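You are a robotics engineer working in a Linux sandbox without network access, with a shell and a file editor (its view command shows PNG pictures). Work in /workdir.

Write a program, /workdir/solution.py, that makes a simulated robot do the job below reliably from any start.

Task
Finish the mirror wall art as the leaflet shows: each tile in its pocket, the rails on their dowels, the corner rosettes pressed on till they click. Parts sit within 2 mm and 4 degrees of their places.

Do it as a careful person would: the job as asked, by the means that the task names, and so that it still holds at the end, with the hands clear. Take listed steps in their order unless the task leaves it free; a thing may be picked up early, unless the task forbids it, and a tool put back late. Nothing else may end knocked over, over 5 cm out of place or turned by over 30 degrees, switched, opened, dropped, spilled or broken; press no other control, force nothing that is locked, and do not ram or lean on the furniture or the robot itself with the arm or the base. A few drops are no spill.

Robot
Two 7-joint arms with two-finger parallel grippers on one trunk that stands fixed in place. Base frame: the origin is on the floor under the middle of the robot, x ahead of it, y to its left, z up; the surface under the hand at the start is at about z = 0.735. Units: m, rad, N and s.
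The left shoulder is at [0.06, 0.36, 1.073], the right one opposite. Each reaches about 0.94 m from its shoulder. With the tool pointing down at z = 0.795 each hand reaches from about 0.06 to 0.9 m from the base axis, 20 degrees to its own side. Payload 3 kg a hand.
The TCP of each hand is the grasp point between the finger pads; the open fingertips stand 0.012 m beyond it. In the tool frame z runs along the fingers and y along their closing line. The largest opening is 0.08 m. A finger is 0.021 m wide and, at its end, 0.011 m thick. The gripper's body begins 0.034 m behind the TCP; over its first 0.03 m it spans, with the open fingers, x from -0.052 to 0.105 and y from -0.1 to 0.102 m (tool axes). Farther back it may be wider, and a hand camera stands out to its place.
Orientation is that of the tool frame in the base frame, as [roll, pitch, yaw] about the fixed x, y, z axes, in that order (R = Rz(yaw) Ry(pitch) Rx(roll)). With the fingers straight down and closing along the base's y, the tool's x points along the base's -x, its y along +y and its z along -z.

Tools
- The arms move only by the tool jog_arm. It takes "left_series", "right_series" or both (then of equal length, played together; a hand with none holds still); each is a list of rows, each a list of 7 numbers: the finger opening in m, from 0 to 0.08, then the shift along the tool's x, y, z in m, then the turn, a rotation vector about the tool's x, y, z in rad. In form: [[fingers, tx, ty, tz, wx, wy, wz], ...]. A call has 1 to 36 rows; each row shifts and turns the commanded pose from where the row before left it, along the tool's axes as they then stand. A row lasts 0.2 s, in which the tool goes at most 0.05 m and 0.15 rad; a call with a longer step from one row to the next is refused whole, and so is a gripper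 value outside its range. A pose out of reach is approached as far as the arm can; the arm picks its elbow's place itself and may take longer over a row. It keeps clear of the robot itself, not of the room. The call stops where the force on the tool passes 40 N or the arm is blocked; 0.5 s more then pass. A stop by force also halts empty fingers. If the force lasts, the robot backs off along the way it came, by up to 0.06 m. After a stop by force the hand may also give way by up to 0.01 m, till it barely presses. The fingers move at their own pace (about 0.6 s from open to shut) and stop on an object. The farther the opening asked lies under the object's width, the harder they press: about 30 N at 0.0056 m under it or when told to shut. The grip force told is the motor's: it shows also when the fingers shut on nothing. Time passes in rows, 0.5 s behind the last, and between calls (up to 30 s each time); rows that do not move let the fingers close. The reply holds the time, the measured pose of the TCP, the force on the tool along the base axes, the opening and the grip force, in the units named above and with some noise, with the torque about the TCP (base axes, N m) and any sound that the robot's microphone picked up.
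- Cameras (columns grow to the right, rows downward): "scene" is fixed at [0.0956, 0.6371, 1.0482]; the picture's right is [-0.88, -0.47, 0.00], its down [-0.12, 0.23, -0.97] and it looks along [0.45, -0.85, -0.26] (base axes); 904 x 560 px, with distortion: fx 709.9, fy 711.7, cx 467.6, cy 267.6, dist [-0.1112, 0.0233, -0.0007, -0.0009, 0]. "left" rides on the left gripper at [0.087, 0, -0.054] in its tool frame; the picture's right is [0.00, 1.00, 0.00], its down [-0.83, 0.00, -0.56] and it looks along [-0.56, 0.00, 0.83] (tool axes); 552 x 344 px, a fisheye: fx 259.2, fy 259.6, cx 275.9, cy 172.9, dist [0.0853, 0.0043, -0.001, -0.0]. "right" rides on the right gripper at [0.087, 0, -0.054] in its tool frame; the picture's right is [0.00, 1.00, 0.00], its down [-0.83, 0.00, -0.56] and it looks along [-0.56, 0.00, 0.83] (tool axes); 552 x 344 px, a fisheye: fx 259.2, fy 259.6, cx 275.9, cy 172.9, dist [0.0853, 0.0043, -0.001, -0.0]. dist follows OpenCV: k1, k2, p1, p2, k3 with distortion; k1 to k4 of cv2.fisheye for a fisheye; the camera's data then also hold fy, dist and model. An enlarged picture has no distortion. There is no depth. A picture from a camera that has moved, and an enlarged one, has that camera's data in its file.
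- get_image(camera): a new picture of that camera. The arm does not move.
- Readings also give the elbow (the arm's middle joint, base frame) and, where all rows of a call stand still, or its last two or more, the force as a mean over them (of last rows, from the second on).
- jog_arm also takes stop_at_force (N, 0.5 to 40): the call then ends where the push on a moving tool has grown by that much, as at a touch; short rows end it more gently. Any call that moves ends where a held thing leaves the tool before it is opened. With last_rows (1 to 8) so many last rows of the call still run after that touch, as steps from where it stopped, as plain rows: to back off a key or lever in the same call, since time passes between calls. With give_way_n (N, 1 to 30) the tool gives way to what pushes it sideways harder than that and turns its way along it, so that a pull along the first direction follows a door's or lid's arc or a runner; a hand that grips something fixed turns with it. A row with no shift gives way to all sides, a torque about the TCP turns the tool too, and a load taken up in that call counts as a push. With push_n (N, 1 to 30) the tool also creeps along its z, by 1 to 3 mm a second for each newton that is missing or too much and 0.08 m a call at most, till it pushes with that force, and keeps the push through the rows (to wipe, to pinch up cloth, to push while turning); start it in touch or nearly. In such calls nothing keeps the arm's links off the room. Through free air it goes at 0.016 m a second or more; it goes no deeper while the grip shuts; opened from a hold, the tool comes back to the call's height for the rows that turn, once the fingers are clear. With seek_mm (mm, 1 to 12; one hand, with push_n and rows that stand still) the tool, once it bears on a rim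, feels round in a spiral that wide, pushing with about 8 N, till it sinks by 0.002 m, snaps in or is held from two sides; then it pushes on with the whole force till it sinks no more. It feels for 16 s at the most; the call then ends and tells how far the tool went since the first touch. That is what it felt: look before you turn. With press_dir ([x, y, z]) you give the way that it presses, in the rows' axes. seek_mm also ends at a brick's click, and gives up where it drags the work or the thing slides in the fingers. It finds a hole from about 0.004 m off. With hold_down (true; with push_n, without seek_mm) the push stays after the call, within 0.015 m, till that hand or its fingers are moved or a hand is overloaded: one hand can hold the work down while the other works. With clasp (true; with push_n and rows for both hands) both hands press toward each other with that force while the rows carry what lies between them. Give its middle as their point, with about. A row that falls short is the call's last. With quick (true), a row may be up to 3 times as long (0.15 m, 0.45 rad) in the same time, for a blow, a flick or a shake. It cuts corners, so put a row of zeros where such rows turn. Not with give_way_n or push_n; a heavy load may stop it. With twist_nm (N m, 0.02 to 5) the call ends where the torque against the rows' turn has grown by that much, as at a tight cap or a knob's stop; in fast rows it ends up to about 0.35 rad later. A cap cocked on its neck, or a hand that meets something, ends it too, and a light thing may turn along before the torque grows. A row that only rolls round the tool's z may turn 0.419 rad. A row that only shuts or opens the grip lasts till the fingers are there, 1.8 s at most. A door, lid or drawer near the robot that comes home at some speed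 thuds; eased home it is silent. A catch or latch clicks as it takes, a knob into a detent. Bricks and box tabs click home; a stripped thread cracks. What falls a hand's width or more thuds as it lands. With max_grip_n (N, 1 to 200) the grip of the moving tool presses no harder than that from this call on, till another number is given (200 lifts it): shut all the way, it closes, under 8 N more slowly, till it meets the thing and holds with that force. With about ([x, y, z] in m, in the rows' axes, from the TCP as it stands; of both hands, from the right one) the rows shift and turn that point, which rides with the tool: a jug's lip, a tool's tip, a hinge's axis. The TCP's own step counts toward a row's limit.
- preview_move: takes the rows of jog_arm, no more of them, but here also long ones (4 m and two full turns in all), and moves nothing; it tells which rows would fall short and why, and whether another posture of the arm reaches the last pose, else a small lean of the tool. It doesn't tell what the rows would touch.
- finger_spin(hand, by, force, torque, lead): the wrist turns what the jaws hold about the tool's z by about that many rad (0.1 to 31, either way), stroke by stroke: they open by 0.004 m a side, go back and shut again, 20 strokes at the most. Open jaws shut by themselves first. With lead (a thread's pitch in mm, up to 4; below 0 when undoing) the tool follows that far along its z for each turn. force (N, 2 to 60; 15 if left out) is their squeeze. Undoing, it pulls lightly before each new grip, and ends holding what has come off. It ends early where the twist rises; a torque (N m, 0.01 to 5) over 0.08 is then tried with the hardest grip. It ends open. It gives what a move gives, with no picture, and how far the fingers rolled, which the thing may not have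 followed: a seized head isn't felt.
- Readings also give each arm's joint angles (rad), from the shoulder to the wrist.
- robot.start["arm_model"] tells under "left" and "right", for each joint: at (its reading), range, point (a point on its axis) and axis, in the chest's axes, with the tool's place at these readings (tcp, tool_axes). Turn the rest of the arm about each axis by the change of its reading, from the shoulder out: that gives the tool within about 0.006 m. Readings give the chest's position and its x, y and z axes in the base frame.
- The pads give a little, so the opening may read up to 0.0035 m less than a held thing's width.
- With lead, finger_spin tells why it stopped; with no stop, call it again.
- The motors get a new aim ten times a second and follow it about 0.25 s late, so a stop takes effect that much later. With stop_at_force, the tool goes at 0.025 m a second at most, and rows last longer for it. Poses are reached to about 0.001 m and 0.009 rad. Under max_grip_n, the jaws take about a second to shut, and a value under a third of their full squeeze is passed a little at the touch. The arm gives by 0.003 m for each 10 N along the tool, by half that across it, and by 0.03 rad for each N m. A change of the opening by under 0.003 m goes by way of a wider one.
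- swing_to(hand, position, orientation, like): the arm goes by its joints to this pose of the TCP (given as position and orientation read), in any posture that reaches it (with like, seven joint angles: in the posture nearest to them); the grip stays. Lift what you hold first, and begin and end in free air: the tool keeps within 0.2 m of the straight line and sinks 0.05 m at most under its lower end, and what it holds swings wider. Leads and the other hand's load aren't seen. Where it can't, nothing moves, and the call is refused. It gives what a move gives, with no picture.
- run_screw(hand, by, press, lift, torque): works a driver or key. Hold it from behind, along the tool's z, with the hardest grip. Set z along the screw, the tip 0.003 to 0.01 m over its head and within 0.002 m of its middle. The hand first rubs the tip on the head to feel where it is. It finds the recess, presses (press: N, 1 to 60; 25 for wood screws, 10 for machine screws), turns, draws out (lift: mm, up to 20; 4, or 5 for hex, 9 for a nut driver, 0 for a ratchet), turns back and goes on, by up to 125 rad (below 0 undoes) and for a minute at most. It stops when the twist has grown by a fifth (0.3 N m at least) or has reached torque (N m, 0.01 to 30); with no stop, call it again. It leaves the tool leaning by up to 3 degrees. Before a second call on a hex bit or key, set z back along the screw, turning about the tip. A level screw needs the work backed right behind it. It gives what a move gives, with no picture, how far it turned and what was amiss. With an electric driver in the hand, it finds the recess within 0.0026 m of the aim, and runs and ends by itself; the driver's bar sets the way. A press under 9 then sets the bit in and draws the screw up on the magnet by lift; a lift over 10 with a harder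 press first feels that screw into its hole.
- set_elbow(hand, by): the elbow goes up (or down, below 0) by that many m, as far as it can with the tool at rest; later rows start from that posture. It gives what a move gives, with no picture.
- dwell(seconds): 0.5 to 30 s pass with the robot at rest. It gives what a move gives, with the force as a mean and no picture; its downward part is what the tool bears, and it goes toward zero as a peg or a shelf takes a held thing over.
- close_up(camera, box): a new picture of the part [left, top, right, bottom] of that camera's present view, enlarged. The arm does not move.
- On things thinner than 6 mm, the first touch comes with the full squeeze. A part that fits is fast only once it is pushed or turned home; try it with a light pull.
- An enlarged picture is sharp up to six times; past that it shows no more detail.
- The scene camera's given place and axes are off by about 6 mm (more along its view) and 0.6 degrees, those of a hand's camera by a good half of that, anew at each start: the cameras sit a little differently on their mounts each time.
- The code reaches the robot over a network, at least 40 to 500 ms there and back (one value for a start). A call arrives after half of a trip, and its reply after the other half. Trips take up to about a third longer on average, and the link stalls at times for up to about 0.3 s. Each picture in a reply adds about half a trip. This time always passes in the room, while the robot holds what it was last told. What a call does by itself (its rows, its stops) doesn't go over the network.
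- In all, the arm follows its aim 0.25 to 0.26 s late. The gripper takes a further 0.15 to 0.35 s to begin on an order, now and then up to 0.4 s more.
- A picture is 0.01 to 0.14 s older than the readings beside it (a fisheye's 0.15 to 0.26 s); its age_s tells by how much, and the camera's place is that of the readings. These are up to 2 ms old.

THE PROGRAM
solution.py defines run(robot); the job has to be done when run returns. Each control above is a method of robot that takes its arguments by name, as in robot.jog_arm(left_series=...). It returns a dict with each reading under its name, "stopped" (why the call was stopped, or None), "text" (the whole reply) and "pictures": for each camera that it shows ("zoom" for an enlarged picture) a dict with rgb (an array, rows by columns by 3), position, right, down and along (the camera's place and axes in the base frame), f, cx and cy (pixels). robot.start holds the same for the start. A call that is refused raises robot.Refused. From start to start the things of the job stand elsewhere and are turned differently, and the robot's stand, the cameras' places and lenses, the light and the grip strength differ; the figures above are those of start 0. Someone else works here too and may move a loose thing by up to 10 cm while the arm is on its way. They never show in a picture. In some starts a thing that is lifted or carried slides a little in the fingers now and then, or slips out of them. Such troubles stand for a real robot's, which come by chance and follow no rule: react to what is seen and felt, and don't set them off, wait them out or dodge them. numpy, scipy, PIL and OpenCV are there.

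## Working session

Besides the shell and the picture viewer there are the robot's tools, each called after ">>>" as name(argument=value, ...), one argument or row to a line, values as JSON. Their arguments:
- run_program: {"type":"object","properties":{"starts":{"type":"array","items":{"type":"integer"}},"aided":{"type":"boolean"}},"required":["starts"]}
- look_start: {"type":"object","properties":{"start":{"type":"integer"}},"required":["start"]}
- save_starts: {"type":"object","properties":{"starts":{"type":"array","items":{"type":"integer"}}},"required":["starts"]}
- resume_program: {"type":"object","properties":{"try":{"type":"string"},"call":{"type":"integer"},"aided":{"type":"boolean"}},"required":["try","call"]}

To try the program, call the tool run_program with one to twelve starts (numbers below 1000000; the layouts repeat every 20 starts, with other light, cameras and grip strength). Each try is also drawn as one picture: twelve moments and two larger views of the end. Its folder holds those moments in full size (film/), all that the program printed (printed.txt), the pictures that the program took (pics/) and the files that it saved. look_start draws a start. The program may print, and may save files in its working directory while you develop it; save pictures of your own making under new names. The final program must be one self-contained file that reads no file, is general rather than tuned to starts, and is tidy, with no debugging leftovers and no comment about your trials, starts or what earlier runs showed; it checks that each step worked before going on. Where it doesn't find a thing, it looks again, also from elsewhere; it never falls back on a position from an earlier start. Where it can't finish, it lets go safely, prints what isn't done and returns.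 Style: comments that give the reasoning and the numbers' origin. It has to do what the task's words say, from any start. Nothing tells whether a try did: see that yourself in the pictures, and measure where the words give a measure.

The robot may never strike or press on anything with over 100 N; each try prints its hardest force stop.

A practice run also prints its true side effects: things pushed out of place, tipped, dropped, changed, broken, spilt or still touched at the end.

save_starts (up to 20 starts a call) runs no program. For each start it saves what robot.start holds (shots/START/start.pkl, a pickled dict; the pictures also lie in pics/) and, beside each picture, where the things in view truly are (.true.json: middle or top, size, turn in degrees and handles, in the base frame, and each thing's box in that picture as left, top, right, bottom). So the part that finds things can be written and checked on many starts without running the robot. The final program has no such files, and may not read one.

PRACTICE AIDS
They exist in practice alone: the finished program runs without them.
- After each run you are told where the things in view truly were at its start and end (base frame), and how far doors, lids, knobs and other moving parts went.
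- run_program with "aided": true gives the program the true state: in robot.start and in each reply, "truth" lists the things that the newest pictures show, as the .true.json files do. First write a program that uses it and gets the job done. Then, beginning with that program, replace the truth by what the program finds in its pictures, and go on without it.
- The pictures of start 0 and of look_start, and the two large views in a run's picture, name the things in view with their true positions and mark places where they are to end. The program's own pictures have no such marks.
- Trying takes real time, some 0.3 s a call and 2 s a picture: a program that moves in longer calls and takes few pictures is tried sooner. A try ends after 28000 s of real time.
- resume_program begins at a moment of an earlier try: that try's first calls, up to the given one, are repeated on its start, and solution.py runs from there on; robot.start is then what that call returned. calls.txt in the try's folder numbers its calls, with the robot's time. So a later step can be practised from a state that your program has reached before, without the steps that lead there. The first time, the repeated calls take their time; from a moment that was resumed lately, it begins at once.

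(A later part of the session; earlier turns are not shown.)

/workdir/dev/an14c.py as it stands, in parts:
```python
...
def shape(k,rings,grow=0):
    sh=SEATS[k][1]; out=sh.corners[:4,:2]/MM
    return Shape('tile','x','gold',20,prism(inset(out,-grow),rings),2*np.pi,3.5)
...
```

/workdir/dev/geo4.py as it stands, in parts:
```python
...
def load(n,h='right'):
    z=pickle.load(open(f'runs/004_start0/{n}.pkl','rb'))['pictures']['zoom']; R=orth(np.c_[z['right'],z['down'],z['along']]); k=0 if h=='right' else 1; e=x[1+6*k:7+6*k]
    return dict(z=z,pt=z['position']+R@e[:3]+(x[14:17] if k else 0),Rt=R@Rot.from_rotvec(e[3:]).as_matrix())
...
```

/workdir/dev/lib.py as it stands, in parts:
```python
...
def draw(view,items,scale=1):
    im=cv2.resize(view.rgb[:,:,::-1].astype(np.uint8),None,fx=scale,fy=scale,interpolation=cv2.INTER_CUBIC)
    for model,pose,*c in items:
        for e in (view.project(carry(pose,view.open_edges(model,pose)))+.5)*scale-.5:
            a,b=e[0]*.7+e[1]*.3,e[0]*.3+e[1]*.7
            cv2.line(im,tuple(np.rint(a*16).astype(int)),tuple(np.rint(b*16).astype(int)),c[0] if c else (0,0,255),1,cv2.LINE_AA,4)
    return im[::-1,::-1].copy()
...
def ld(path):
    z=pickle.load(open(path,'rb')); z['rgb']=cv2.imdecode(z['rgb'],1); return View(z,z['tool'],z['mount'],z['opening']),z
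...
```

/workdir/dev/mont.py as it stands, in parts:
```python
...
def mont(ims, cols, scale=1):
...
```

```bash
cd /workdir; cat src/c_vision.py; cat dev/trace.py dev/mkd.sh dev/xdrop3.py dev/f.sh dev/lg.sh dev/lib.py
```

```text
# ---------------------------------------------------------------- pictures

# A hand camera's place and axes (right, down, along) in the tool's frame, as the robot gives them.
MOUNT = frame((0.0868, 0, -0.054), np.array([[0, 1, 0], [-0.8269, 0, -0.5624], [-0.5624, 0, 0.8269]]).T)
MOUNT[:3, :3] = turn(turn_of(MOUNT))


@functools.lru_cache
def finger_solids(opening, margin=0.0):
    """The fingers in the tool's frame: 21 mm wide and 11 mm thick at the end. Pictures show them thicker above it."""
    pad = [(12 * MM + margin, 11 * MM), (9 * MM, 15 * MM), (-4 * MM, 16.5 * MM)]       # z and thickness
    shank = [(-4 * MM, 18 * MM), (-34 * MM, 28 * MM)]
    return [Solid([(x * (10.5 * MM + margin), side * y, z) for x in (-1, 1) for z, thick in part
                   for y in (opening / 2 - margin, opening / 2 + thick + margin)])
            for part in (pad, shank) for side in (-1, 1)]


class View:
    """An enlarged picture (it has no distortion) with the pose of the tool that took it."""

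    def __init__(self, picture, tool, mount, opening):
        self.rgb = np.asarray(picture["rgb"], np.float32)
        # The root evens out the contrast between the black tiles and the glare of the mirrors.
        self.tone = cv2.GaussianBlur(16 * np.sqrt(self.rgb + 4), (0, 0), 0.7)
        self.logs = np.log(cv2.GaussianBlur(self.rgb, (0, 0), 1.0) + 6)
        self.heeded = np.ones(self.rgb.shape[:2], np.float32)     # 0 where a search is not to look
        self.faint = 0.0                           # raised where fainter edges than this are only the ground's pattern
        self.f = picture["f"]
        self.centre = np.array([picture["cx"], picture["cy"]]) - 0.5
        self.tool, self.mount, self.opening = tool, mount, opening

    @property
    def camera(self):
        return self.tool @ self.mount

    def pixels(self, seen):
        """Pixels of points that are given in the camera's frame."""
        return self.centre + self.f * seen[..., :2] / np.maximum(seen[..., 2:], 0.01)

    def project(self, points):
        return self.pixels(carry(inverse(self.camera), points))

    def inside(self, pixels, border=0):
        return ((pixels >= border) & (pixels <= np.array(self.rgb.shape[1::-1]) - 1 - border)).all(-1)

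    def on_level(self, pixels, z):
        """Where the rays through these pixels meet the height z."""
        rays = (np.asarray(pixels, float) - self.centre) / self.f
        rays = np.concatenate([rays, np.ones_like(rays[..., :1])], -1) @ self.camera[:3, :3].T
        return self.camera[:3, 3] + rays * (z - self.camera[2, 3]) / np.minimum(rays[..., 2:], -1e-3)

    def fingers(self):
        return [solid.at(self.tool) for solid in finger_solids(self.opening, 1.5 * MM)]

    def open_edges(self, model, pose, covers=()):
        """The model's edges that are in the picture and neither behind itself nor behind the covers."""
        middles = carry(pose, model.edges.mean(1))
        ends = self.project(carry(pose, model.edges))
        seen = self.inside(ends, 4).all(1) & (np.linalg.norm(ends[:, 1] - ends[:, 0], axis=1) > 1.5)
        for solid in [solid.at(pose) for solid in model.solids] + list(covers):
            seen &= ~solid.hides(self.camera[:3, 3], middles)
        return model.edges[seen]

    def slopes(self, ends, reach):
        """How steeply the colour changes across short lines, every half pixel up to reach to either side."""
        along = ends[:, 1] - ends[:, 0]
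        across = along[:, ::-1] * [-1, 1] / np.linalg.norm(along, axis=1)[:, None]
        offsets = np.arange(-2 * reach - 1, 2 * reach + 2) / 2
        spots = ends[:, None, 0] + along[:, None] * np.linspace(0.1, 0.9, 7)[:, None]
        spots = spots[:, :, None] + across[:, None, None] * offsets[:, None]
        tones = sample(self.tone, spots.reshape(-1, len(offsets), 2)).reshape(len(ends), 7, -1, 3).mean(1)
        return np.linalg.norm(tones[:, 2:] - tones[:, :-2], axis=2), across


def sample(image, pixels, how=cv2.INTER_LINEAR):
    return cv2.remap(image, pixels.astype(np.float32), None, how, borderMode=cv2.BORDER_REPLICATE)


def strength(slope, faint):
    """Between 0 and 1, so that one glaring edge counts no more than one that is just clear."""
    return slope ** 2 / (slope ** 2 + faint ** 2)


def fit_pose(view, model, pose, spread, span=(), covers=None):
    """Corrects a thing's pose till its edges lie on those in the picture.

    spread tells how far off the pose may be, as shifts and turns along the thing's own axes.
    A grid search as wide as span comes first, because the two lines of a bevel would trap a plain
    descent. Returns the pose and the match: the share of the edges that the picture confirms.
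    """
    edges = view.open_edges(model, pose, view.fingers() if covers is None else covers)
    if len(edges) < 8:
        return pose, 0.0
    start, numbers = inverse(view.camera) @ pose, np.zeros(6)

    def measure(edges, reach):
        """The picture's edges near each piece: their weight, their offset, and how the piece moves."""
        ends, *moved = [view.pixels(carry(start @ nudge(numbers + step), edges))
                        for step in 1e-5 * np.eye(7, 6, -1)]
        slope, across = view.slopes(ends, reach)
        left, middle, right = slope[:, :-2], slope[:, 1:-1], slope[:, 2:]
        bend = np.minimum(left - 2 * middle + right, -1e-6)
        where = (np.arange(1, 4 * reach) - 2 * reach + np.clip((left - right) / (2 * bend), -0.5, 0.5)) / 2
        # A weak ripple beside a strong edge is only that edge's fringe.
        fringe = np.sqrt(middle / (ndimage.maximum_filter1d(middle, 9, axis=1) + 1e-6))
        peaks = np.where((middle >= left) & (middle > right), strength(middle, max(model.faint, view.faint)) * fringe, 0)
        return peaks, where, np.einsum("kec,ec->ek", (np.array(moved) - ends).mean(2) / 1e-5, across)

    def nearest(peaks, where, expected, width):
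        votes = peaks * np.exp(-0.5 * ((where - expected[:, None]) / width) ** 2)
        best = np.arange(len(votes)), votes.argmax(1)
        return where[best], votes[best]

    searched, few = np.flatnonzero(span), edges[::1 + len(edges) // 200]
    span = np.array(span, float)[searched]
    while len(searched):
        pixels = np.abs(measure(few, 1)[2][:, searched]) * span
        reach, typical = int(min(pixels.sum(1).max(), 150)) + 4, np.percentile(pixels, 80, axis=0) + 1e-6
        step = 1.2
        while np.prod(2 * np.ceil(typical / step) + 1) > 20000:
            step *= 1.2
        counts = np.ceil(typical / step).astype(int)
        grid = np.stack(np.meshgrid(*[np.linspace(-1, 1, 2 * n + 1) for n in counts]), -1).reshape(-1, len(span)) * span
        peaks, _, gain = measure(few, reach)
        wide = ndimage.gaussian_filter1d(ndimage.maximum_filter1d(peaks, 2 * int(step) + 1, axis=1), step, axis=1)
        columns = np.rint(2 * gain[:, searched] @ grid.T).astype(int) + 2 * reach - 1
        scores = np.take_along_axis(wide, columns.clip(0, wide.shape[1] - 1), 1).mean(0)
        # Along edges whose ends are out of sight all places score alike; there the nearest wins.
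        numbers[searched] += grid[(scores - 0.02 * np.linalg.norm(grid / span, axis=1)).argmax()]
        if step < 1.8:
            break
        span *= 2.0 / counts.clip(4)
    stiffness = np.maximum(spread, 1e-6) ** -2.0
    for widths in ((2.5, 2.0, 1.5), (1.2, 1.0, 1.0, 1.0)):
        peaks, where, gain = measure(edges, 8)
        change = np.zeros(6)
        for width in widths:
            offset, weight = nearest(peaks, where, gain @ change, width)
            change = np.linalg.solve(gain.T @ (gain * weight[:, None]) + np.diag(stiffness),
                                     gain.T @ (offset * weight) - numbers * stiffness)
        numbers += change
    return pose @ nudge(numbers), float(nearest(peaks, where, gain @ change, 1.2)[1].mean())


def sliding(shift, yaw, lift=0.0, tilt=0.0):
    """The six numbers of spread or span for a thing that stands upright."""
    return np.array([shift, shift, lift, tilt, tilt, yaw])


def let_down(shape, pose, props):
    """The pose in which a part comes to rest on the props, if it is let down here and may tilt along its length."""
    place, pitches = flat(*pose[:2, 3], yaw_of(pose), 0), np.linspace(-0.3, 0.3, 61)
    foot = np.outer(np.linspace(-0.8, 0.8, 41), (shape.radius, 0, 0))
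    tops = [np.where(prop.heights(carry(place, foot) + UP * prop.corners[:, 2].mean()).max(1) < 4 * MM,
                     prop.box[1][2], TABLE) for prop in props]
    heights = (np.max(tops, 0) + np.outer(pitches, foot[:, 0])).max(1)
    best = (heights + MM * np.abs(pitches)).argmin()
    return place @ nudge((0, 0, heights[best], 0, pitches[best], 0))


def fit_aloft(view, shape, pose, props):
    """The pose and match of a part that rests on the props somewhere along the line of sight."""
    ray, swing = view.camera[:3, 3] - pose[:3, 3], (0.06 if shape.kind == "rail" else 0.3) * bool(shape.period)
    fits = []
    for z in (9 * MM, 21 * MM, 31 * MM):           # the heights of the panel's ledge, of its face and of the parts on it
        fit = shifted(pose, ray / ray[2] * (TABLE + z - pose[2, 3]))
        for span in (8 * MM, 3 * MM):
            fit, match = fit_pose(view, shape, let_down(shape, fit, props),
                                  sliding(4 * MM, swing, 1 * MM, 0.02), sliding(span, swing))
        fits.append((fit, match))
    return max(fits, key=lambda fit: fit[1])


def calibrate(sightings, panel, known):
    """The camera's true mount and the panel's pose, from the panel's poses as single views have them.

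    A known panel stays where it is. Also returns the error that is left, in pixels.
    """
    marks = PANEL.edges[::12, 0]

    def unpack(numbers):
        return MOUNT @ nudge(numbers[:6]), panel @ flat(*numbers[6:] * (not known), z=0)

    def errors(numbers):
        true_mount, true_panel = unpack(numbers)
        wrong = [numbers / np.repeat([4 * MM, 0.01, 1.0], 3)]      # how far off each may be
        for view, pose in sightings:
            seen = view.project(carry(pose, marks))
            predicted = view.pixels(carry(inverse(view.tool @ true_mount) @ true_panel, marks))
            wrong.append((predicted - seen)[view.inside(seen)].ravel())
        return np.concatenate(wrong)

    result = least_squares(errors, np.zeros(9), x_scale=MM)
    return *unpack(result.x), float(np.sqrt(np.mean(result.fun[9:] ** 2)))


def search(view, shapes, spot, radius, yaw, swing, props):
    """Tries each shape at each place and turn near a spot; returns (match, shape, pose), the best first.

    The picture is laid flat at the height of the shapes' shoulder, where a part's outline is the same
    wherever it stands. Each cell of that map tells how strong an edge it holds in each of 12 directions.
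    The part lies on the table, or else on the props.
    """
    floor = TABLE + bool(props) * 25 * MM          # between the panel's face and the tiles' tops
    cell, fine, level = (1 if radius < 0.1 else 2) * MM, 3, floor + 0.85 * shapes[0].height
    steps = int(radius / cell)
    half = steps + int((max(shape.radius for shape in shapes) + 2 * shapes[0].height) / cell)
    axis = (np.arange(fine * (2 * half + 1)) - fine * half - fine // 2) * cell / fine
    x, y = np.meshgrid(spot[0] + axis, spot[1] + axis)
    pixels = view.project(np.stack([x, y, np.full_like(x, level)], -1))
    laid, eye = sample(view.tone, pixels, cv2.INTER_CUBIC), view.camera[:3, 3]
    pixel = np.linalg.norm(eye - [*spot[:2], level]) / view.f / (cell / fine)
    dx, dy = (cv2.Sobel(laid, cv2.CV_32F, *order, scale=max(pixel, 0.7) / 8) for order in ((1, 0), (0, 1)))
    cos2, sin2 = (cv2.GaussianBlur(part.sum(2), (0, 0), 1.2) for part in (dx * dx - dy * dy, 2 * dx * dy))
    sharp = strength(np.hypot(cos2, sin2) ** 0.5, max(shapes[0].faint, view.faint)) * sample(view.heeded, pixels)
    angle = np.arctan2(sin2, cos2) / 2
    maps = np.array([cv2.resize(sharp * np.exp(-16 * np.sin(angle - k * np.pi / 12) ** 2), (2 * half + 1,) * 2,
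                                interpolation=cv2.INTER_AREA) for k in range(12)], np.float32)
    windows = np.lib.stride_tricks.sliding_window_view(maps, (2 * steps + 1,) * 2, axis=(1, 2))
    found = []
    for shape in shapes:
        reach = min(swing, shape.period / 2)
        yaws = yaw + np.linspace(-reach, reach, 1 + int(2 * reach * shape.radius / (2 * cell)))
        axes, lever = turn(yaws[:, None] * UP), np.array([*spot[:2], floor]) - eye
        hidden = np.any([solid.hides(-lever @ axes, shape.edges.mean(1)) for solid in shape.solids], 0)
        ends = np.einsum("yij,epj->yepi", axes, shape.edges) + lever
        ends = ends[..., :2] * (level - eye[2]) / ends[..., 2:] - lever[:2]
        along = ends[:, :, 1] - ends[:, :, 0]
        directions = np.rint(np.arctan2(along[..., 0], -along[..., 1]) * 12 / np.pi).astype(int) % 12
        cells = (np.rint(ends.mean(2) / cell).astype(int) + half - steps).clip(0, 2 * (half - steps))
        scores = np.array([windows[directions[k, seen], cells[k, seen, 1], cells[k, seen, 0]].mean(0)
                           for k, seen in enumerate(~hidden)])
        k, row, column = np.unravel_index(scores.argmax(), scores.shape)
        found.append((scores.max(), shape, flat(*(spot[:2] + (np.array([column, row]) - steps) * cell), yaws[k], floor)))
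    refined = []
    for _, shape, pose in sorted(found, key=lambda item: -item[0])[:5]:
        swing = 2.5 * MM / shape.radius if shape.period else 0
        tilt = 0.03 * (shape.period > shape.upright.period == 0)      # a round part on its side rests at various slants
        pose, match = (fit_aloft(view, shape, pose, props) if props else
                       fit_pose(view, shape, pose, sliding(3 * MM, 2 * swing, 0.3 * MM, tilt), sliding(2 * MM, swing)))
        refined.append((match, shape, pose))
    return sorted(refined, key=lambda item: -item[0])


# ======== development tracing (not part of the final program)
import pickle,time
_T=[0.0]; _N=[0]; _C=[0]
def _f(x):
    if isinstance(x,np.ndarray): return (np.r_[x[:3,3]*1e3,np.degrees(yaw_of(x))].round(1).tolist() if x.shape==(4,4) else x.round(3).tolist())
    if isinstance(x,(float,np.floating)): return round(float(x),3)
    if isinstance(x,Thing): return f"<{x.shape and x.shape.name} {x.match:.2f} {x.spot[:2].round(3).tolist()}>"
    if isinstance(x,Seat): return f"seat{SEATS.index(x)}"
    if isinstance(x,Shape): return x.name
    if isinstance(x,Arm): return x.side
    if isinstance(x,View): return f"v{x.n}"
    if isinstance(x,Model): return 'panel'
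    if isinstance(x,(list,tuple)): return [_f(y) for y in x[:7]]
    if isinstance(x,Solid): return 's'
    return x
def log(*a):
    with open('log.txt','a') as f: print(f"{_T[0]:.0f}s c{_C[0]}",*[_f(x) for x in a],file=f)
def six(T): return np.r_[T[:3,3]*1e3,np.degrees(turn_of(T))].round(1).tolist()
_look=Arm.look
def look(self,points=None):
    v=_look(self,points); _N[0]+=1; v.n=_N[0]; _C[0]+=1
    pickle.dump(dict(rgb=cv2.imencode('.png',v.rgb.astype(np.uint8))[1],f=v.f,cx=v.centre[0]+.5,cy=v.centre[1]+.5,tool=v.tool,mount=v.mount,opening=v.opening,held=self.held if self.load else None,panel=_J[0].panel,filled=[SEATS.index(s) for s in _J[0].filled]),open(f'v{v.n}.pkl','wb'))
    return v
Arm.look=look
_read=Arm.read
def read(self,reply):
    _read(self,reply); _T[0]=reply['time']; self.reply=reply
    if reply.get('truth'): _TR[0]=reply['truth']
    if reply is not self.robot.start: _C[0]+=1
    if reply.get('stopped') and 'changed by as much' not in reply['stopped']: log('   STOP',reply['stopped'][:150],self.pose,self.opening)
    with open('joints.txt','a') as f: print(_C[0],round(_T[0]),self.side,_f(self.pose),reply[self.side+'_joint angles'],reply[self.side+'_elbow'],file=f)
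    if reply.get('heard'): log('   heard',reply['heard'])
_TR=[None]
Arm.read=read
_cf=Arm.can_follow
def can_follow(self,goals):
    rob=self.robot; got=[]
    class P:
        Refused=rob.Refused
        def preview_move(s,**k):
            try: r=rob.preview_move(**k)
            except Exception as e: got.append(str(e)); raise
            got.append(r['text']); return r
    self.robot=P()
    try: r=_cf(self,goals)
    finally: self.robot=rob
    _C[0]+=1
    if not r: log('   cannot follow',self.side,goals[-1],got[0][:260].replace('\n',' '))
    return r
Arm.can_follow=can_follow
_lower=Arm.lower
def lower(self,depth,force,step=MM):
    z=self.position[2]; r=_lower(self,depth,force,step); log('    lower',round(depth*1e3,1),force,'->',r,round((z-self.position[2])*1e3,1),self.reply[self.side+'_ft_force']); return r
Arm.lower=lower
_fit=fit_pose; _Q=[0]
def fit_pose(view,model,pose,*a,**k):
    p,m=_fit(view,model,pose,*a,**k)
    if not _Q[0]: log('    fit',view,model,m,six(inverse(pose)@p))
    return p,m
_search=search
def search(*a,**k):
    _Q[0]+=1
    try: return _search(*a,**k)
    finally: _Q[0]-=1
_J=[None]
def _wrap(name,before=True,after=None):
    old=getattr(Job,name)
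    def new(self,*a,**k):
        _J[0]=self
        if before: log(name,*a)
        try: r=old(self,*a,**k)
        except Trouble as t:
            if name in('mount_next','survey','free_hands'): log('TROUBLE',str(t))
            raise
        if after: after(self,r,*a)
        return r
    setattr(Job,name,new)
def _dump(j,r):
    log(' room',j.room.front,j.room.end,len(j.room.leaflets),j.panel,' '.join(_f(t) for t in j.things if t.match>0.4),len(j.things))
    pickle.dump(dict(panel=j.panel,end=j.room.end,inland=np.packbits(j.room.inland),leaflets=[l.corners for l in j.room.leaflets],things=[([(m,s.name,p) for m,s,p in t.guesses],t.solid.corners) for t in j.things]),open(f'survey{j.surveys}.pkl','wb'))
_wrap('survey',after=_dump); _wrap('mount_next',False); _wrap('free_hands',False)
_wrap('inspect',False,lambda j,r,t:log(' inspect',f'v{_N[0]}',t,t.settled,t.pose if t.pose is not None else '',[(round(float(m),2),s.name) for m,s,_ in t.guesses[1:2]]))
_wrap('calibrate',False,lambda j,r,a:log(' mount',a,six(inverse(MOUNT)@a.mount)))
_wrap('take',after=lambda j,r,arm,*a:log('  held',six(arm.held)[:3],'lean',np.linalg.norm(yaw_and_lean(arm.pose)[1]),arm.opening,arm.reply[arm.side+'_grip_force']))
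_wrap('push_home',False,lambda j,r,a,seat,goal:log('  push',r,six(inverse(goal)@a.pose@a.held)))
_wrap('check',False,lambda j,r,*a:log('  check',j.filled[-1:],r))
for _n in ('insert','set_down','drag'): _wrap(_n)

def _state(j):
    def arm(a): return dict(mount=None if a.mount is MOUNT else a.mount,reply={k:v for k,v in a.reply.items() if k!='pictures'},grip=a.grip)
    r=j.room
    return dict(start={k:v for k,v in j.arms[0].robot.start.items()},panel=j.panel,filled=[SEATS.index(s) for s in j.filled],surveys=j.surveys,working=j.working.side,
        left=arm(j.arms[1]),right=arm(j.arms[0]),room={k:(np.packbits(v) if getattr(v,'dtype',0)==bool else v) for k,v in r.__dict__.items() if k not in('wall','slab','leaflets')},
        leaflets=[l.corners for l in r.leaflets],wall=r.wall.corners,
        things=[([(m,s.name,p) for m,s,p in t.guesses],t.solid.corners,t.settled,t.looks,t.match,t.shape and t.shape.name,t.pose) for t in j.things],c=_C[0],n=_N[0])
_mn=Job.mount_next
def _mount_next(self):
    s=_state(self)
    if not os.path.exists('start.pkl'): pickle.dump(s['start'],open('start.pkl','wb'))
    del s['start']; pickle.dump(s,open(f'state{_C[0]}.pkl','wb')); log('state',len(self.filled))
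    return _mn(self)
import os
Job.mount_next=_mount_next
_sw=Arm.swing
def swing(self,stage,posture):
    q=self.joints; _sw(self,stage,posture); log('   swing',np.round(q,1).tolist(),'->',np.round(self.joints,1).tolist(),'off',np.abs(self.joints-posture).max())
Arm.swing=swing
_re=Arm.raise_elbow
def raise_elbow(self):
    q=self.joints; _re(self); log('   RAISE ELBOW',np.round(q,1).tolist(),'->',np.round(self.joints,1).tolist())
Arm.raise_elbow=raise_elbow
_fo=Job.follow
_lw=Job.leeway; _LW=[1]
def leeway(self,arm,way,postures=None):
    r=_lw(self,arm,way,postures); _LW[0]=np.max(r); return r
Job.leeway=leeway
def follow(self,arm,goal,rest=2):
    _fo(self,arm,goal,rest)
    if _LW[0]<0.003: log('   follow leeway',_LW[0],arm.joints.round(1),'miss',np.linalg.norm(arm.position-goal[:3,3])*1e3)
Job.follow=follow

_park=Job.park
def park(self,arm): log('  park',arm); _park(self,arm)
Job.park=park
#!/bin/bash
# development build: program + tracing (+ optional extra file)
cat /workdir/src/[a-y]_*.py /workdir/dev/trace.py ${1:+/workdir/dev/$1.py} > /workdir/solution.py && python3 -c "import ast;ast.parse(open('/workdir/solution.py').read())"
# dev: drops shortly after lift-off, to practise the recovery
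_TODO={'rail':[1,0,1,0,1,0,1,0],'rosette':[1,0,0,1]}
_ins=Job.insert
def _truth(arm,kind):
    r=arm.robot.get_image(camera='scene')
    return [(t['centre'],t['yaw'],t['tilt']) for t in r.get('truth',[]) if kind in t['name']]
def insert(self,arm,seat,goal):
    todo=_TODO.get(seat.shape.kind)
    if not todo or not todo.pop(0): return _ins(self,arm,seat,goal)
    thing=arm.load; rng=np.random.default_rng(int(abs(arm.position[0])*1e6))
    top=shifted(goal@inverse(arm.held),UP*(CRUISE-0.01-goal[2,3])); self.worked_at+=[top[:3,3]]
    way=self.route(arm,arm.pose,top,thing,arm.held)
    if self.leeway(arm,way)<-5*MM: todo.insert(0,0); return _ins(self,arm,seat,goal)
    rows=arm.rows([g for g in way for _ in range(2)]+[way[-1]]*2,*CARRYING); k=int(rng.integers(3,9))
    for r in rows[k:]: r[0]=arm.span+.012
    arm.dropped.add(thing.sort); arm.load=None; arm.grip=arm.span+.012; arm.jog(rows)
    log('X dropped',thing,k,len(rows),self.panel,_truth(arm,seat.shape.kind))
    raise Trouble('injected drop')
Job.insert=insert
_wrap('clear_panel'); _wrap('take_over'); _wrap('grasp',False,lambda j,r,arm,*a:log('  grasped',arm,arm.opening,arm.reply['left_ft_force'],arm.reply['right_ft_force']))
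_fa=find_aloft
def find_aloft(view,*a,**k):
    g=_fa(view,*a,**k); log('  aloft',view,[(round(float(m),2),s.name,six(p)) for m,s,p in g[:2]]); return g
_sv=Job.survey; _BAD=[0,0]
def survey(self):
    if len(self.filled)>_BAD[1]: _BAD[:]=[0,len(self.filled)]
    _BAD[0]+=1
    if _BAD[0]>4: self.setbacks=99; raise Trouble('dev stop')
    _sv(self)
Job.survey=survey
#!/bin/bash
# f.sh run start 'sed range' width
grep -v '^[0-9]*s c[0-9]* *\(fit\|state\|lower\|held\|room\|swing\|heard\|inspect.*<None\|inspect.*<[a-z0-9 ]* -\?0\.[0-3]\)' /workdir/runs/$1_start$2/log.txt | cut -c1-${4:-180} | sed -n "$3"
#!/bin/bash
# short log of the runs with this prefix
for d in /workdir/runs/$1*; do echo == $(basename $d); grep -v "fit \|lower\|state\|mount\|held\| room \|insert\|inspect\|check .* True\|heard snap" $d/log.txt | cut -c1-${2:-170}; done
import glob,os,sys,pickle
_src=''.join(open(f).read() for f in sorted(glob.glob('/workdir/src/[a-y]_*.py')))
open('/workdir/dev/_lib.py','w').write(_src+'\nSHAPES=list(dict.fromkeys(seat.shape for seat in SEATS))\n')
from _lib import *
import sv
from mont import mont
def mk(z,mount=None):
    cam=frame(z['position'],turn(turn_of(np.c_[z['right'],z['down'],z['along']])))
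    return View(z,cam@inverse(MOUNT),MOUNT.copy() if mount is None else mount,0.08)
def draw(view,items,scale=1):
    im=cv2.resize(view.rgb[:,:,::-1].astype(np.uint8),None,fx=scale,fy=scale,interpolation=cv2.INTER_CUBIC)
    for model,pose,*c in items:
        for e in (view.project(carry(pose,view.open_edges(model,pose)))+.5)*scale-.5:
            a,b=e[0]*.7+e[1]*.3,e[0]*.3+e[1]*.7
            cv2.line(im,tuple(np.rint(a*16).astype(int)),tuple(np.rint(b*16).astype(int)),c[0] if c else (0,0,255),1,cv2.LINE_AA,4)
    return im[::-1,::-1].copy()
STARTS=[0,1,3,8,22,24,25,26,27,29,31,32,33,34,35,36]
def ld(path):
    z=pickle.load(open(path,'rb')); z['rgb']=cv2.imdecode(z['rgb'],1); return View(z,z['tool'],z['mount'],z['opening']),z
def six(T): return np.r_[T[:3,3]*1e3,np.degrees(turn_of(T))].round(2)
```

```bash
cd /workdir; dev/f.sh 050 131 '/X dropped <rosette/,$p' 200 | head -70
```

```text
1572s c772 X dropped <rosette 0.81 [0.539, -0.222]> 8 26 [362.0, -189.6, 735.0, -87.9] [[[0.292, 0.0, 0.754], -1.0, 0]]
1572s c772 TROUBLE injected drop
1576s c774 survey
1598s c785    follow leeway 0.002 [0.8, -0.5, -0.9, 2.3, -0.3, 1.6, 0.1] miss 1.584
1603s c787    follow leeway -0.002 [1.1, -0.4, -0.8, 2.5, -0.4, 0.9, 0.1] miss 1.841
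1609s c791 clear_panel rosette
1615s c794  inspect v159 <rosette 0.87 [0.585, -0.468]> True [584.7, -467.8, 735.3, -0.0] [[0.26, 'rosette on its side']]
1621s c797  inspect v160 <rosette 0.87 [0.293, -0.001]> True [292.8, -0.8, 735.1, -0.0] [[0.36, 'rosette on its side']]
1624s c800  inspect v161 <rosette 0.83 [0.425, 0.008]> True [424.6, 7.7, 735.3, 0.0] [[0.35, 'rosette on its side']]
1628s c803  inspect v162 <rosette on its side 0.77 [0.608, -0.148]> True [607.8, -149.2, 735.3, 85.3] [[0.27, 'rosette']]
1628s c804 take right <rosette 0.87 [0.585, -0.468]> [0.0, 0.0, 36.0, 180.0] 0.048
1640s c810   grasped right 0.034 [0.6, -0.3, -0.1] [0.2, -0.4, 0.0]
1640s c810 insert right seat17 [453.9, -50.6, 744.0, 47.1]
1658s c817   push True [-0.4, -0.1, 0.1, 0.1, -0.1, 0.1]
1664s c822   check ['seat17'] True
1664s c823 take right <rosette 0.87 [0.293, -0.001]> [0.0, 0.0, 36.0, -135.0] 0.048
1674s c829   grasped right 0.034 [-0.7, 0.0, 0.7] [-0.2, -1.1, 0.6]
1674s c829 insert right seat14 [261.8, -56.4, 744.0, 2.0]
1683s c835   push False [0.6, 0.0, 22.0, 0.1, 0.1, 0.2]
1692s c839   push True [-0.5, -0.3, -0.4, 0.3, -0.3, -0.2]
1698s c844   check ['seat14'] True
1698s c845 take right <rosette 0.83 [0.425, 0.008]> [0.0, 0.0, 36.0, -112.5] 0.048
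1711s c854   grasped right 0.034 [-0.6, -0.3, 0.6] [0.7, -0.2, -0.4]
1717s c855 X dropped <rosette 0.83 [0.424, 0.007]> 7 26 [361.4, -190.3, 735.0, -87.8] [[[0.26, -0.058, 0.763], 2.0, 0]]
1717s c855 TROUBLE injected drop
1721s c857 survey
1747s c872 clear_panel rosette
1752s c875  inspect v178 <rosette on its side 0.79 [0.608, -0.148]> True [607.7, -149.1, 735.2, 85.2] [[0.33, 'rosette']]
1781s c896   aloft v185 [[0.59, 'rosette on its side', [290.4, -126.1, 761.8, -23.6, -5.2, -178.0]], [0.39, 'rosette', [426.4, -185.6, 756.6, -0.6, 0.8, -87.7]]]
1791s c901   aloft v186 []
1791s c901   aloft v185 [[0.39, 'rosette', [426.4, -185.6, 756.6, -0.6, 0.8, -87.7]]]
1801s c906   aloft v187 []
1801s c906   aloft v185 [[0.45, 'rosette', [388.7, -310.3, 764.1, -11.8, -13.0, -87.0]]]
1812s c911   aloft v188 []
1820s c914 drag right <rosette on its side 0.79 [0.608, -0.148]> [634.4, -152.2, 779.9, 175.2] 0.008 [-0.075, 0.006, 0.0]
1840s c923  inspect v189 <rosette on its side 0.75 [0.548, -0.158]> True [549.4, -159.4, 735.4, 123.5] [[0.29, 'rosette']]
1840s c924 take right <rosette on its side 0.75 [0.548, -0.158]> [0.0, 0.0, 19.0, -0.0] 0.048
1852s c930   grasped right 0.035 [-1.4, -0.6, -0.8] [0.3, -0.1, -0.5]
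1852s c930 set_down right [540.0, -140.0, 735.0, -101.5]
1869s c937  inspect v191 <rosette on its side 0.78 [0.54, -0.142]> True [541.1, -139.4, 735.5, -101.0] [[0.31, 'rosette']]
1878s c940 take right <rosette on its side 0.78 [0.54, -0.142]> [5.0, 0.0, 22.7, -0.0] 0.048
1885s c944 TROUBLE something is in the way of the fingers at the rosette on its side
1889s c946 survey
1917s c961 clear_panel rosette
1928s c966  inspect v200 <rosette on its side 0.78 [0.54, -0.141]> True [541.1, -139.2, 735.4, -101.0] [[0.29, 'rosette']]
1950s c981   aloft v205 [[0.47, 'rosette upside down', [369.0, -206.6, 765.2, 0.5, -0.3, -87.7]], [0.45, 'rosette on its side', [279.4, -163.6, 765.6, -27.8, 1.7, -177.7]]]
1956s c984   aloft v206 []
1956s c984   aloft v205 [[0.45, 'rosette on its side', [279.4, -163.6, 765.6, -27.8, 1.7, -177.7]], [0.42, 'rosette', [393.7, -152.7, 765.2, 0.2, 0.2, -87.7]]]
1963s c987   aloft v207 []
1963s c987   aloft v205 [[0.48, 'rosette on its side', [289.8, -121.2, 762.2, 24.6, 3.7, 174.2]], [0.42, 'rosette', [393.7, -152.7, 765.2, 0.2, 0.2, -87.7]]]
1975s c992   aloft v208 []
1985s c995 take right <rosette on its side 0.78 [0.54, -0.141]> [5.0, 0.0, 22.7, -0.0] 0.048
1991s c999 TROUBLE something is in the way of the fingers at the rosette on its side
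1995s c1001 survey
2024s c1016 clear_panel rosette
2034s c1021  inspect v217 <rosette on its side 0.79 [0.54, -0.142]> True [541.2, -139.4, 735.4, -100.9] [[0.34, 'rosette']]
2058s c1036   aloft v222 [[0.4, 'rosette', [381.2, -157.2, 765.5, 13.3, 13.4, -87.0]]]
2062s c1039   aloft v223 []
2062s c1039   aloft v222 [[0.43, 'rosette', [374.4, -302.7, 762.7, -13.0, -14.0, -86.9]]]
2068s c1042   aloft v224 []
2068s c1042   aloft v222 []
2078s c1045 take right <rosette on its side 0.79 [0.54, -0.142]> [5.0, 0.0, 22.7, -0.0] 0.048
2084s c1049 TROUBLE something is in the way of the fingers at the rosette on its side
2088s c1051 survey
2117s c1066 clear_panel rosette
2128s c1071  inspect v233 <rosette on its side 0.79 [0.54, -0.141]> True [541.3, -139.2, 735.5, -101.0] [[0.3, 'rosette']]
2164s c1098   aloft v242 [[0.59, 'rosette on its side', [290.4, -121.6, 762.0, -24.3, -1.6, -178.1]], [0.43, 'rosette', [429.7, -171.6, 756.4, -1.1, 1.1, -87.7]]]
2173s c1103   aloft v243 []
2173s c1103   aloft v242 [[0.43, 'rosette', [429.7, -171.6, 756.4, -1.1, 1.1, -87.7]]]
2185s c1108   aloft v244 []
```

```bash
cd /workdir; cat dev/an61.py; cat dev/ed.py; cat dev/mont.py; ls runs/050_start131 | head -30; cat runs/050_start131/printed.txt | tail -30
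```

```text
from lib import *
import re,glob,time
N={s.name:s for u in SHAPES for s in [u]+u.fallen}
def room_of(run):
    s=pickle.load(open(sorted(glob.glob(f'/workdir/runs/{run}/state*.pkl'))[0],'rb')); r=Room.__new__(Room); r.front,r.end=s['room']['front'],s['room']['end']; r.leaflets=[Solid(c) for c in s['leaflets']]; return r
for run,n,name,true in (('049_start110',66,'silver tile 57 x 20',(591,-175)),('049_start110',177,'long rail',(617,-439)),('049_start116',84,'long rail',(488,-458)),('049_start116',99,'long rail',(488,-458)),('049_start116',131,'long rail',(488,-458)),('049_start115',115,'long rail',None),('049_start119',61,'black tile 40 x 20',(559,-196)),('045_start5',34,'long rail',(482,-320)),('045_start2',38,'long rail',(494,-280))):
    v,z=ld(f'/workdir/runs/{run}/v{n}.pkl'); room=room_of(run); passed=[]; t=time.time()
    seats=[SEATS[i] for i in z['filled']] if '045' not in run else []
    print(run,n,true)
    for k in range(3):
        g=find_aloft(v,passed,z['panel'],0.2,np.pi,N[name],room,z['panel'],seats)
        if not g: break
        print('   ',[(round(float(m),2),s.name,six(p)[[0,1,2,5]].round(0).tolist()) for m,s,p in g[:2]],round(time.time()-t),flush=True)
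        if true and apart(g[0][2][:2,3]*1e3,true)<25: break
        passed.append(Thing(g).solid)
def rep(path,*pairs):
    path='/workdir/src/'+path; s=open(path).read()
    for a,b in zip(pairs[::2],pairs[1::2]):
        assert s.count(a)==1,(s.count(a),a)
        s=s.replace(a,b)
    open(path,'w').write(s)
def cut(path,a,b,new):
    "replace from the start of a up to the start of b (b None: to the end)"
    path='/workdir/src/'+path; s=open(path).read()
    assert s.count(a)==1,(s.count(a),a)
    i=s.index(a); k=len(s) if b is None else s.index(b,i+1)
    open(path,'w').write(s[:i]+new+s[k:])
import cv2, numpy as np, sys
def mont(ims, cols, scale=1):
    h=max(i.shape[0] for i in ims); w=max(i.shape[1] for i in ims)
    rows=(len(ims)+cols-1)//cols
    M=np.zeros((rows*h,cols*w,3),np.uint8)
    for k,i in enumerate(ims):
        if i.ndim==2: i=cv2.cvtColor(i,cv2.COLOR_GRAY2BGR)
        M[(k//cols)*h:(k//cols)*h+i.shape[0],(k%cols)*w:(k%cols)*w+i.shape[1]]=i
    if scale!=1: M=cv2.resize(M,None,fx=scale,fy=scale,interpolation=cv2.INTER_AREA if scale<1 else cv2.INTER_CUBIC)
    return M
calls.txt
film
film.png
joints.txt
log.txt
pics
printed.txt
solution.py
start.pkl
state100.pkl
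state1042.pkl
state1113.pkl
state121.pkl
state154.pkl
state180.pkl
state205.pkl
state229.pkl
state249.pkl
state274.pkl
state312.pkl
state330.pkl
state375.pkl
state405.pkl
state41.pkl
state423.pkl
state454.pkl
state487.pkl
state512.pkl
state537.pkl
state549.pkl
Looking again: injected drop.
Looking again: the fingers have missed the long rail upside down.
Looking again: injected drop.
Looking again: the left arm stopped in row 8 (left hand): the arm was blocked (hand on something outside); the commanded pose is now the measured one.
Looking again: injected drop.
Looking again: injected drop.
Looking again: injected drop.
Looking again: injected drop.
Looking again: something is in the way of the fingers at the rosette on its side.
Looking again: something is in the way of the fingers at the rosette on its side.
Looking again: something is in the way of the fingers at the rosette on its side.
Looking again: something is in the way of the fingers at the rosette on its side.
Looking again: dev stop.
Not done: rosette, rosette
```

```bash
cd /workdir; grep -n "c94[0-6] " runs/050_start131/log.txt | cut -c1-200; grep "^94[0-6] " runs/050_start131/joints.txt; sed -n '938,947p' runs/050_start131/calls.txt | cut -c1-300; cd dev; cat > an62.py <<'E'
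from lib import *
ims=[]
for run,n in (('050_start131',192),('050_start131',185),('050_start131',186),('050_start131',243),('050_start125',142),('050_start125',167)):
    v,z=ld(f'/workdir/runs/{run}/v{n}.pkl'); im=draw(v,[],1); s=520/max(im.shape[:2]); ims.append(cv2.resize(im,None,fx=s,fy=s))
cv2.imwrite('o.png',mont(ims,3))
E
python3 an62.py
```

```text
565:1878s c940 take right <rosette on its side 0.78 [0.54, -0.142]> [5.0, 0.0, 22.7, -0.0] 0.048
566:1882s c942     fit v192 rosette on its side 0.834 [0.7, -0.3, -0.0, 0.0, 0.0, -0.4]
567:1885s c944 TROUBLE something is in the way of the fingers at the rosette on its side
568:1889s c946 survey
941 1882 right [540.8, -145.0, 788.6, -99.9] [-0.593, 0.754, 0.885, 2.429, 0.264, -0.026, -1.576] [0.3052, -0.4493, 1.2677]
943 1884 right [539.2, -146.0, 779.9, -100.6] [-0.593, 0.784, 0.876, 2.426, 0.258, -0.047, -1.581] [0.311, -0.4476, 1.2574]
944 1885 right [538.9, -146.0, 773.2, -100.8] [-0.574, 0.794, 0.855, 2.417, 0.255, -0.044, -1.578] [0.3137, -0.4489, 1.2547]
945 1887 right [538.9, -146.0, 773.2, -100.8] [-0.574, 0.794, 0.855, 2.417, 0.255, -0.045, -1.58] [0.3137, -0.4489, 1.2547]
946 1889 right [537.6, -145.6, 823.2, -100.8] [-0.672, 0.661, 0.972, 2.47, 0.274, 0.038, -1.522] [0.2853, -0.4488, 1.2944]
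938 1862.3 s jog_arm
939 1863.8 s jog_arm
940 1865.2 s jog_arm
941 1865.4 s preview_move
942 1869.2 s jog_arm
943 1869.3 s close_up
944 1874.9 s jog_arm
945 1878.0 s swing_to
946 1878.1 s preview_move
947 1882.2 s jog_arm
```

View /workdir/dev/o.png

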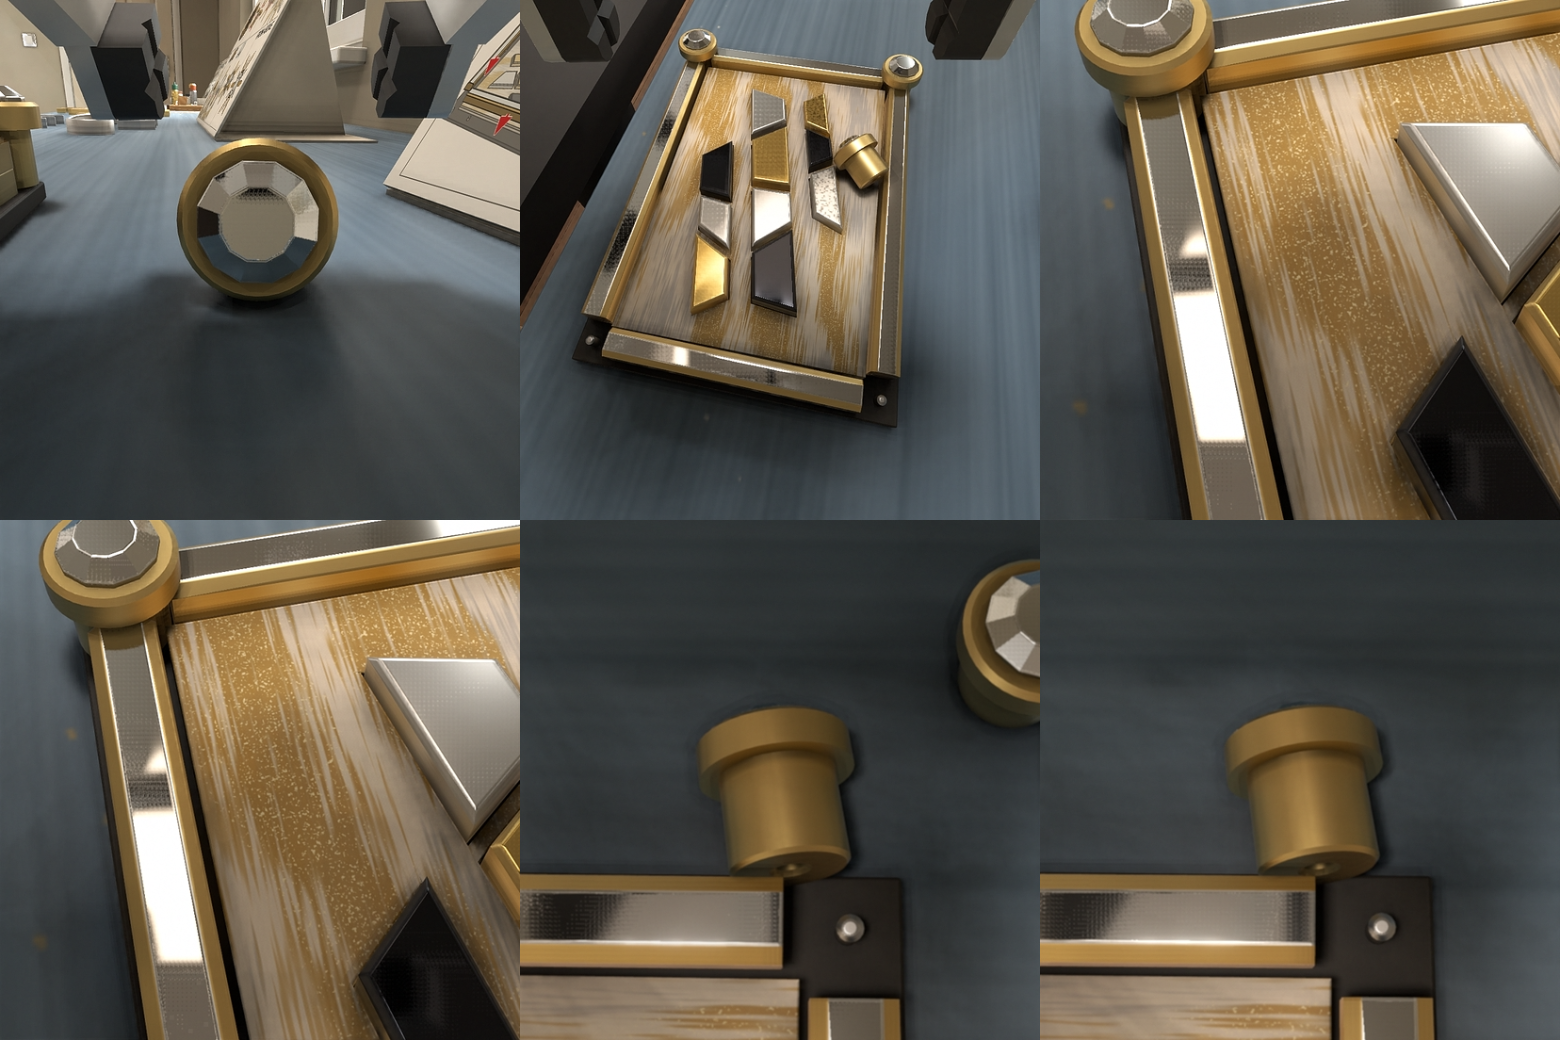

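```bash
cd /workdir; grep -l "slipped" runs/*/printed.txt | while read f; do echo $(dirname $f | xargs basename) $(grep -h slipped $f | sed 's/Looking again: the //; s/ has slipped out of the hand.//' | tr '\n' ','); done; ls runs | cut -c1-3 | uniq -c | tail -22 | tr '\n' ' '; python3 - <<'E'
import pickle
s=pickle.load(open('/workdir/runs/050_start131/start.pkl','rb')); print(s['arm_model']['right']['range'])
E
```

```text
021_start24 long rail,
030_start0 rosette,
031_start12 rosette,
034_start42 short rail,
035_start64 short rail,
035_start69 short rail,
035_start75 long rail,
036_start9 short rail,
048_start101 short rail,
048_start114 short rail,
050_start124 long rail,short rail,
050_start128 short rail,
      9 029       2 030       2 031       2 032       2 033       6 034      12 035       2 036       1 037       1 038       1 039       1 040       1 041       1 042       1 043       1 044       6 045       1 046       2 047      12 048       8 049      12 050 [[-2.86234, 2.86234], [-1.72788, 1.72788], [-2.86234, 2.86234], [0.10472, 3.03687], [-2.86234, 2.86234], [-0.57596, 3.12414], [-3.64774, 2.07694]]
```

```bash
cd /workdir; dev/f.sh 050 121 '/X dropped <long/,$p' 200 | head -90
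```

```text
703s c381 X dropped <long rail 1.01 [0.524, -0.459]> 8 26 [416.1, -267.2, 735.0, -92.7] [[[0.544, -0.466, 0.744], -162.0, 90], [[0.401, -0.522, 0.746], 178.0, 0], [[0.388, -0.579, 0.746], 8.0, 0], [[0
703s c381 TROUBLE injected drop
707s c383 survey
734s c398 clear_panel long rail
742s c401  inspect v86 <long rail 0.94 [0.404, -0.522]> True [404.1, -522.3, 735.2, 178.2] [[0.84, 'short rail']]
747s c404  inspect v87 <short rail 0.74 [0.388, -0.579]> True [388.2, -578.8, 735.2, -171.8] [[0.59, 'long rail']]
751s c407  inspect v88 <short rail 0.69 [0.466, -0.654]> True [466.3, -653.8, 735.1, -161.4] [[0.57, 'long rail']]
758s c410   aloft v89 []
775s c413 take right <long rail 0.94 [0.404, -0.522]> [0.0, 0.0, 25.6, -0.0] 0.03
786s c419   grasped right 0.017 [-0.6, 0.0, 0.3] [0.2, -0.2, 0.1]
786s c419 insert right seat10 [511.4, -271.6, 744.0, -92.6]
797s c424   push False [-0.2, 0.3, 12.1, -0.0, 0.0, 0.0]
802s c429   push False [0.2, 0.0, 9.7, 0.0, -0.2, -0.3]
809s c435   push False [0.8, -0.3, 9.7, -0.1, 0.3, 0.1]
815s c440   push False [1.9, 0.3, 9.4, -0.1, -0.5, -0.0]
821s c445   push False [-2.1, -0.5, 9.6, -0.3, -0.1, -0.2]
827s c450   push False [-0.0, 1.5, 9.0, 0.3, -0.3, 0.1]
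834s c457   push False [-0.8, -1.4, 9.1, 0.3, 0.3, 0.0]
836s c459 TROUBLE the panel has moved
836s c459 set_down right [404.1, -522.2, 735.2, 178.2]
851s c465 survey
889s c489   check ['seat7'] False
889s c489 clear_panel long rail
898s c492  inspect v109 <long rail on its side 0.76 [0.544, -0.466]> True [544.4, -466.0, 734.8, -162.3] [[0.62, 'short rail on its side']]
903s c495  inspect v110 <long rail on its other side 0.85 [0.392, -0.53]> True [391.8, -529.8, 734.9, 171.6] [[0.72, 'long rail upside down']]
908s c498  inspect v111 <short rail 0.70 [0.466, -0.654]> True [466.2, -653.6, 735.1, -161.3] [[0.59, 'long rail']]
908s c499 take right <long rail on its side 0.76 [0.544, -0.466]> [60.0, 0.0, 19.0, -0.0] 0.034
921s c504   grasped right 0.021 [-0.2, 0.1, -0.3] [-0.3, -1.0, 0.3]
928s c505 take_over right left [-60.0, -8.0, 9.0, 180.0] 0.035 [611.4, -102.7, 746.0, -72.3]
939s c510   grasped left 0.018 [-0.4, -0.2, -0.1] [1.0, -0.2, -0.2]
942s c512   park right
948s c513 set_down left [611.4, -102.7, 746.0, -72.3]
962s c520  inspect v113 <long rail 0.81 [0.622, -0.101]> True [621.7, -101.3, 735.0, -72.3] [[0.66, 'short rail']]
969s c523 take left <long rail 0.81 [0.622, -0.101]> [0.0, 0.0, 25.6, 180.0] 0.03
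982s c531   grasped left 0.017 [0.1, 0.5, 1.0] [-0.9, 0.4, 0.6]
988s c532 X dropped <long rail 0.81 [0.622, -0.101]> 7 28 [415.9, -267.3, 735.0, -92.6] [[[0.569, -0.125, 0.744], -99.0, 90], [[0.392, -0.53, 0.744], 171.0, 90], [[0.388, -0.579, 0.746], 8.0, 0], [[0.
988s c532 TROUBLE injected drop
992s c534 survey
992s c534   park left
1023s c550 clear_panel long rail
1030s c553  inspect v122 <long rail on its side 0.79 [0.569, -0.125]> True [569.1, -125.0, 734.7, 80.7] [[0.72, 'long rail on its other side']]
1036s c556  inspect v123 <long rail on its other side 0.85 [0.392, -0.53]> True [391.8, -530.0, 735.0, 171.6] [[0.77, 'long rail upside down']]
1041s c559  inspect v124 <short rail 0.71 [0.466, -0.654]> True [466.3, -653.7, 735.1, -161.3] [[0.6, 'long rail']]
1041s c559   park right
1054s c563 take left <long rail on its side 0.79 [0.569, -0.125]> [60.0, 0.0, 19.0, -0.0] 0.034
1068s c573   grasped left 0.021 [0.3, 0.0, 1.1] [-0.1, 0.9, 0.0]
1072s c574 take_over left right [-60.0, -8.0, 9.0, 180.0] 0.035 [541.5, -91.1, 746.0, 170.7]
1085s c580   grasped right 0.017 [-0.1, -0.5, 0.2] [-0.4, 0.0, -0.4]
1088s c582   park left
1093s c583 set_down right [541.5, -91.1, 746.0, 170.7]
1111s c590  inspect v126 <long rail 0.92 [0.541, -0.1]> True [541.5, -99.9, 734.9, 170.4] [[0.73, 'short rail']]
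1119s c593 take right <long rail 0.92 [0.541, -0.1]> [0.0, 0.0, 25.6, 180.0] 0.03
1131s c601   grasped right 0.017 [-0.7, 1.1, 0.0] [-0.6, 0.1, -1.1]
1131s c601 insert right seat10 [511.7, -271.6, 744.0, 87.3]
1145s c608   push True [0.2, 0.1, 0.6, 0.1, 0.1, 0.3]
1153s c613   check ['seat10'] True
1163s c616 take right <long rail on its other side 0.85 [0.392, -0.53]> [-60.0, 0.0, 19.0, 180.0] 0.034
1171s c621 TROUBLE something is in the way of the fingers at the long rail on its other side
1174s c623 survey
1204s c638 clear_panel long rail
1212s c641  inspect v138 <long rail on its other side 0.84 [0.392, -0.53]> True [392.1, -529.8, 734.8, 171.5] [[0.76, 'long rail upside down']]
1216s c644  inspect v139 <short rail 0.70 [0.466, -0.654]> True [466.3, -653.9, 735.2, -161.4] [[0.58, 'long rail']]
1228s c647 take right <long rail on its other side 0.84 [0.392, -0.53]> [-60.0, 0.0, 19.0, 180.0] 0.034
1237s c652 TROUBLE something is in the way of the fingers at the long rail on its other side
1241s c654 survey
1270s c669 clear_panel long rail
1277s c672  inspect v148 <long rail on its other side 0.85 [0.392, -0.53]> True [391.9, -529.8, 734.9, 171.6] [[0.78, 'long rail upside down']]
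1282s c675  inspect v149 <short rail 0.69 [0.466, -0.654]> True [466.4, -654.0, 735.2, -161.3] [[0.59, 'long rail']]
1294s c678 take right <long rail on its other side 0.85 [0.392, -0.53]> [-60.0, 0.0, 19.0, 180.0] 0.034
1303s c683 TROUBLE something is in the way of the fingers at the long rail on its other side
1306s c685 survey
1335s c700 clear_panel long rail
1344s c703  inspect v158 <long rail on its other side 0.85 [0.392, -0.53]> True [392.1, -529.9, 734.9, 171.6] [[0.75, 'long rail upside down']]
1349s c706  inspect v159 <short rail 0.69 [0.467, -0.654]> True [466.5, -653.6, 735.2, -161.3] [[0.59, 'long rail']]
1362s c709 take right <long rail on its other side 0.85 [0.392, -0.53]> [-60.0, 0.0, 19.0, 180.0] 0.034
1369s c713 TROUBLE something is in the way of the fingers at the long rail on its other side
1372s c715 survey
1401s c730 clear_panel long rail
1409s c733  inspect v168 <long rail on its other side 0.84 [0.392, -0.53]> True [392.0, -529.9, 734.8, 171.5] [[0.79, 'long rail upside down']]
1414s c736  inspect v169 <short rail 0.69 [0.466, -0.654]> True [466.4, -653.9, 735.1, -161.4] [[0.57, 'long rail']]
1426s c739 take right <long rail on its other side 0.84 [0.392, -0.53]> [-60.0, 0.0, 19.0, 180.0] 0.034
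1434s c744 TROUBLE something is in the way of the fingers at the long rail on its other side
1442s c748   park right
```

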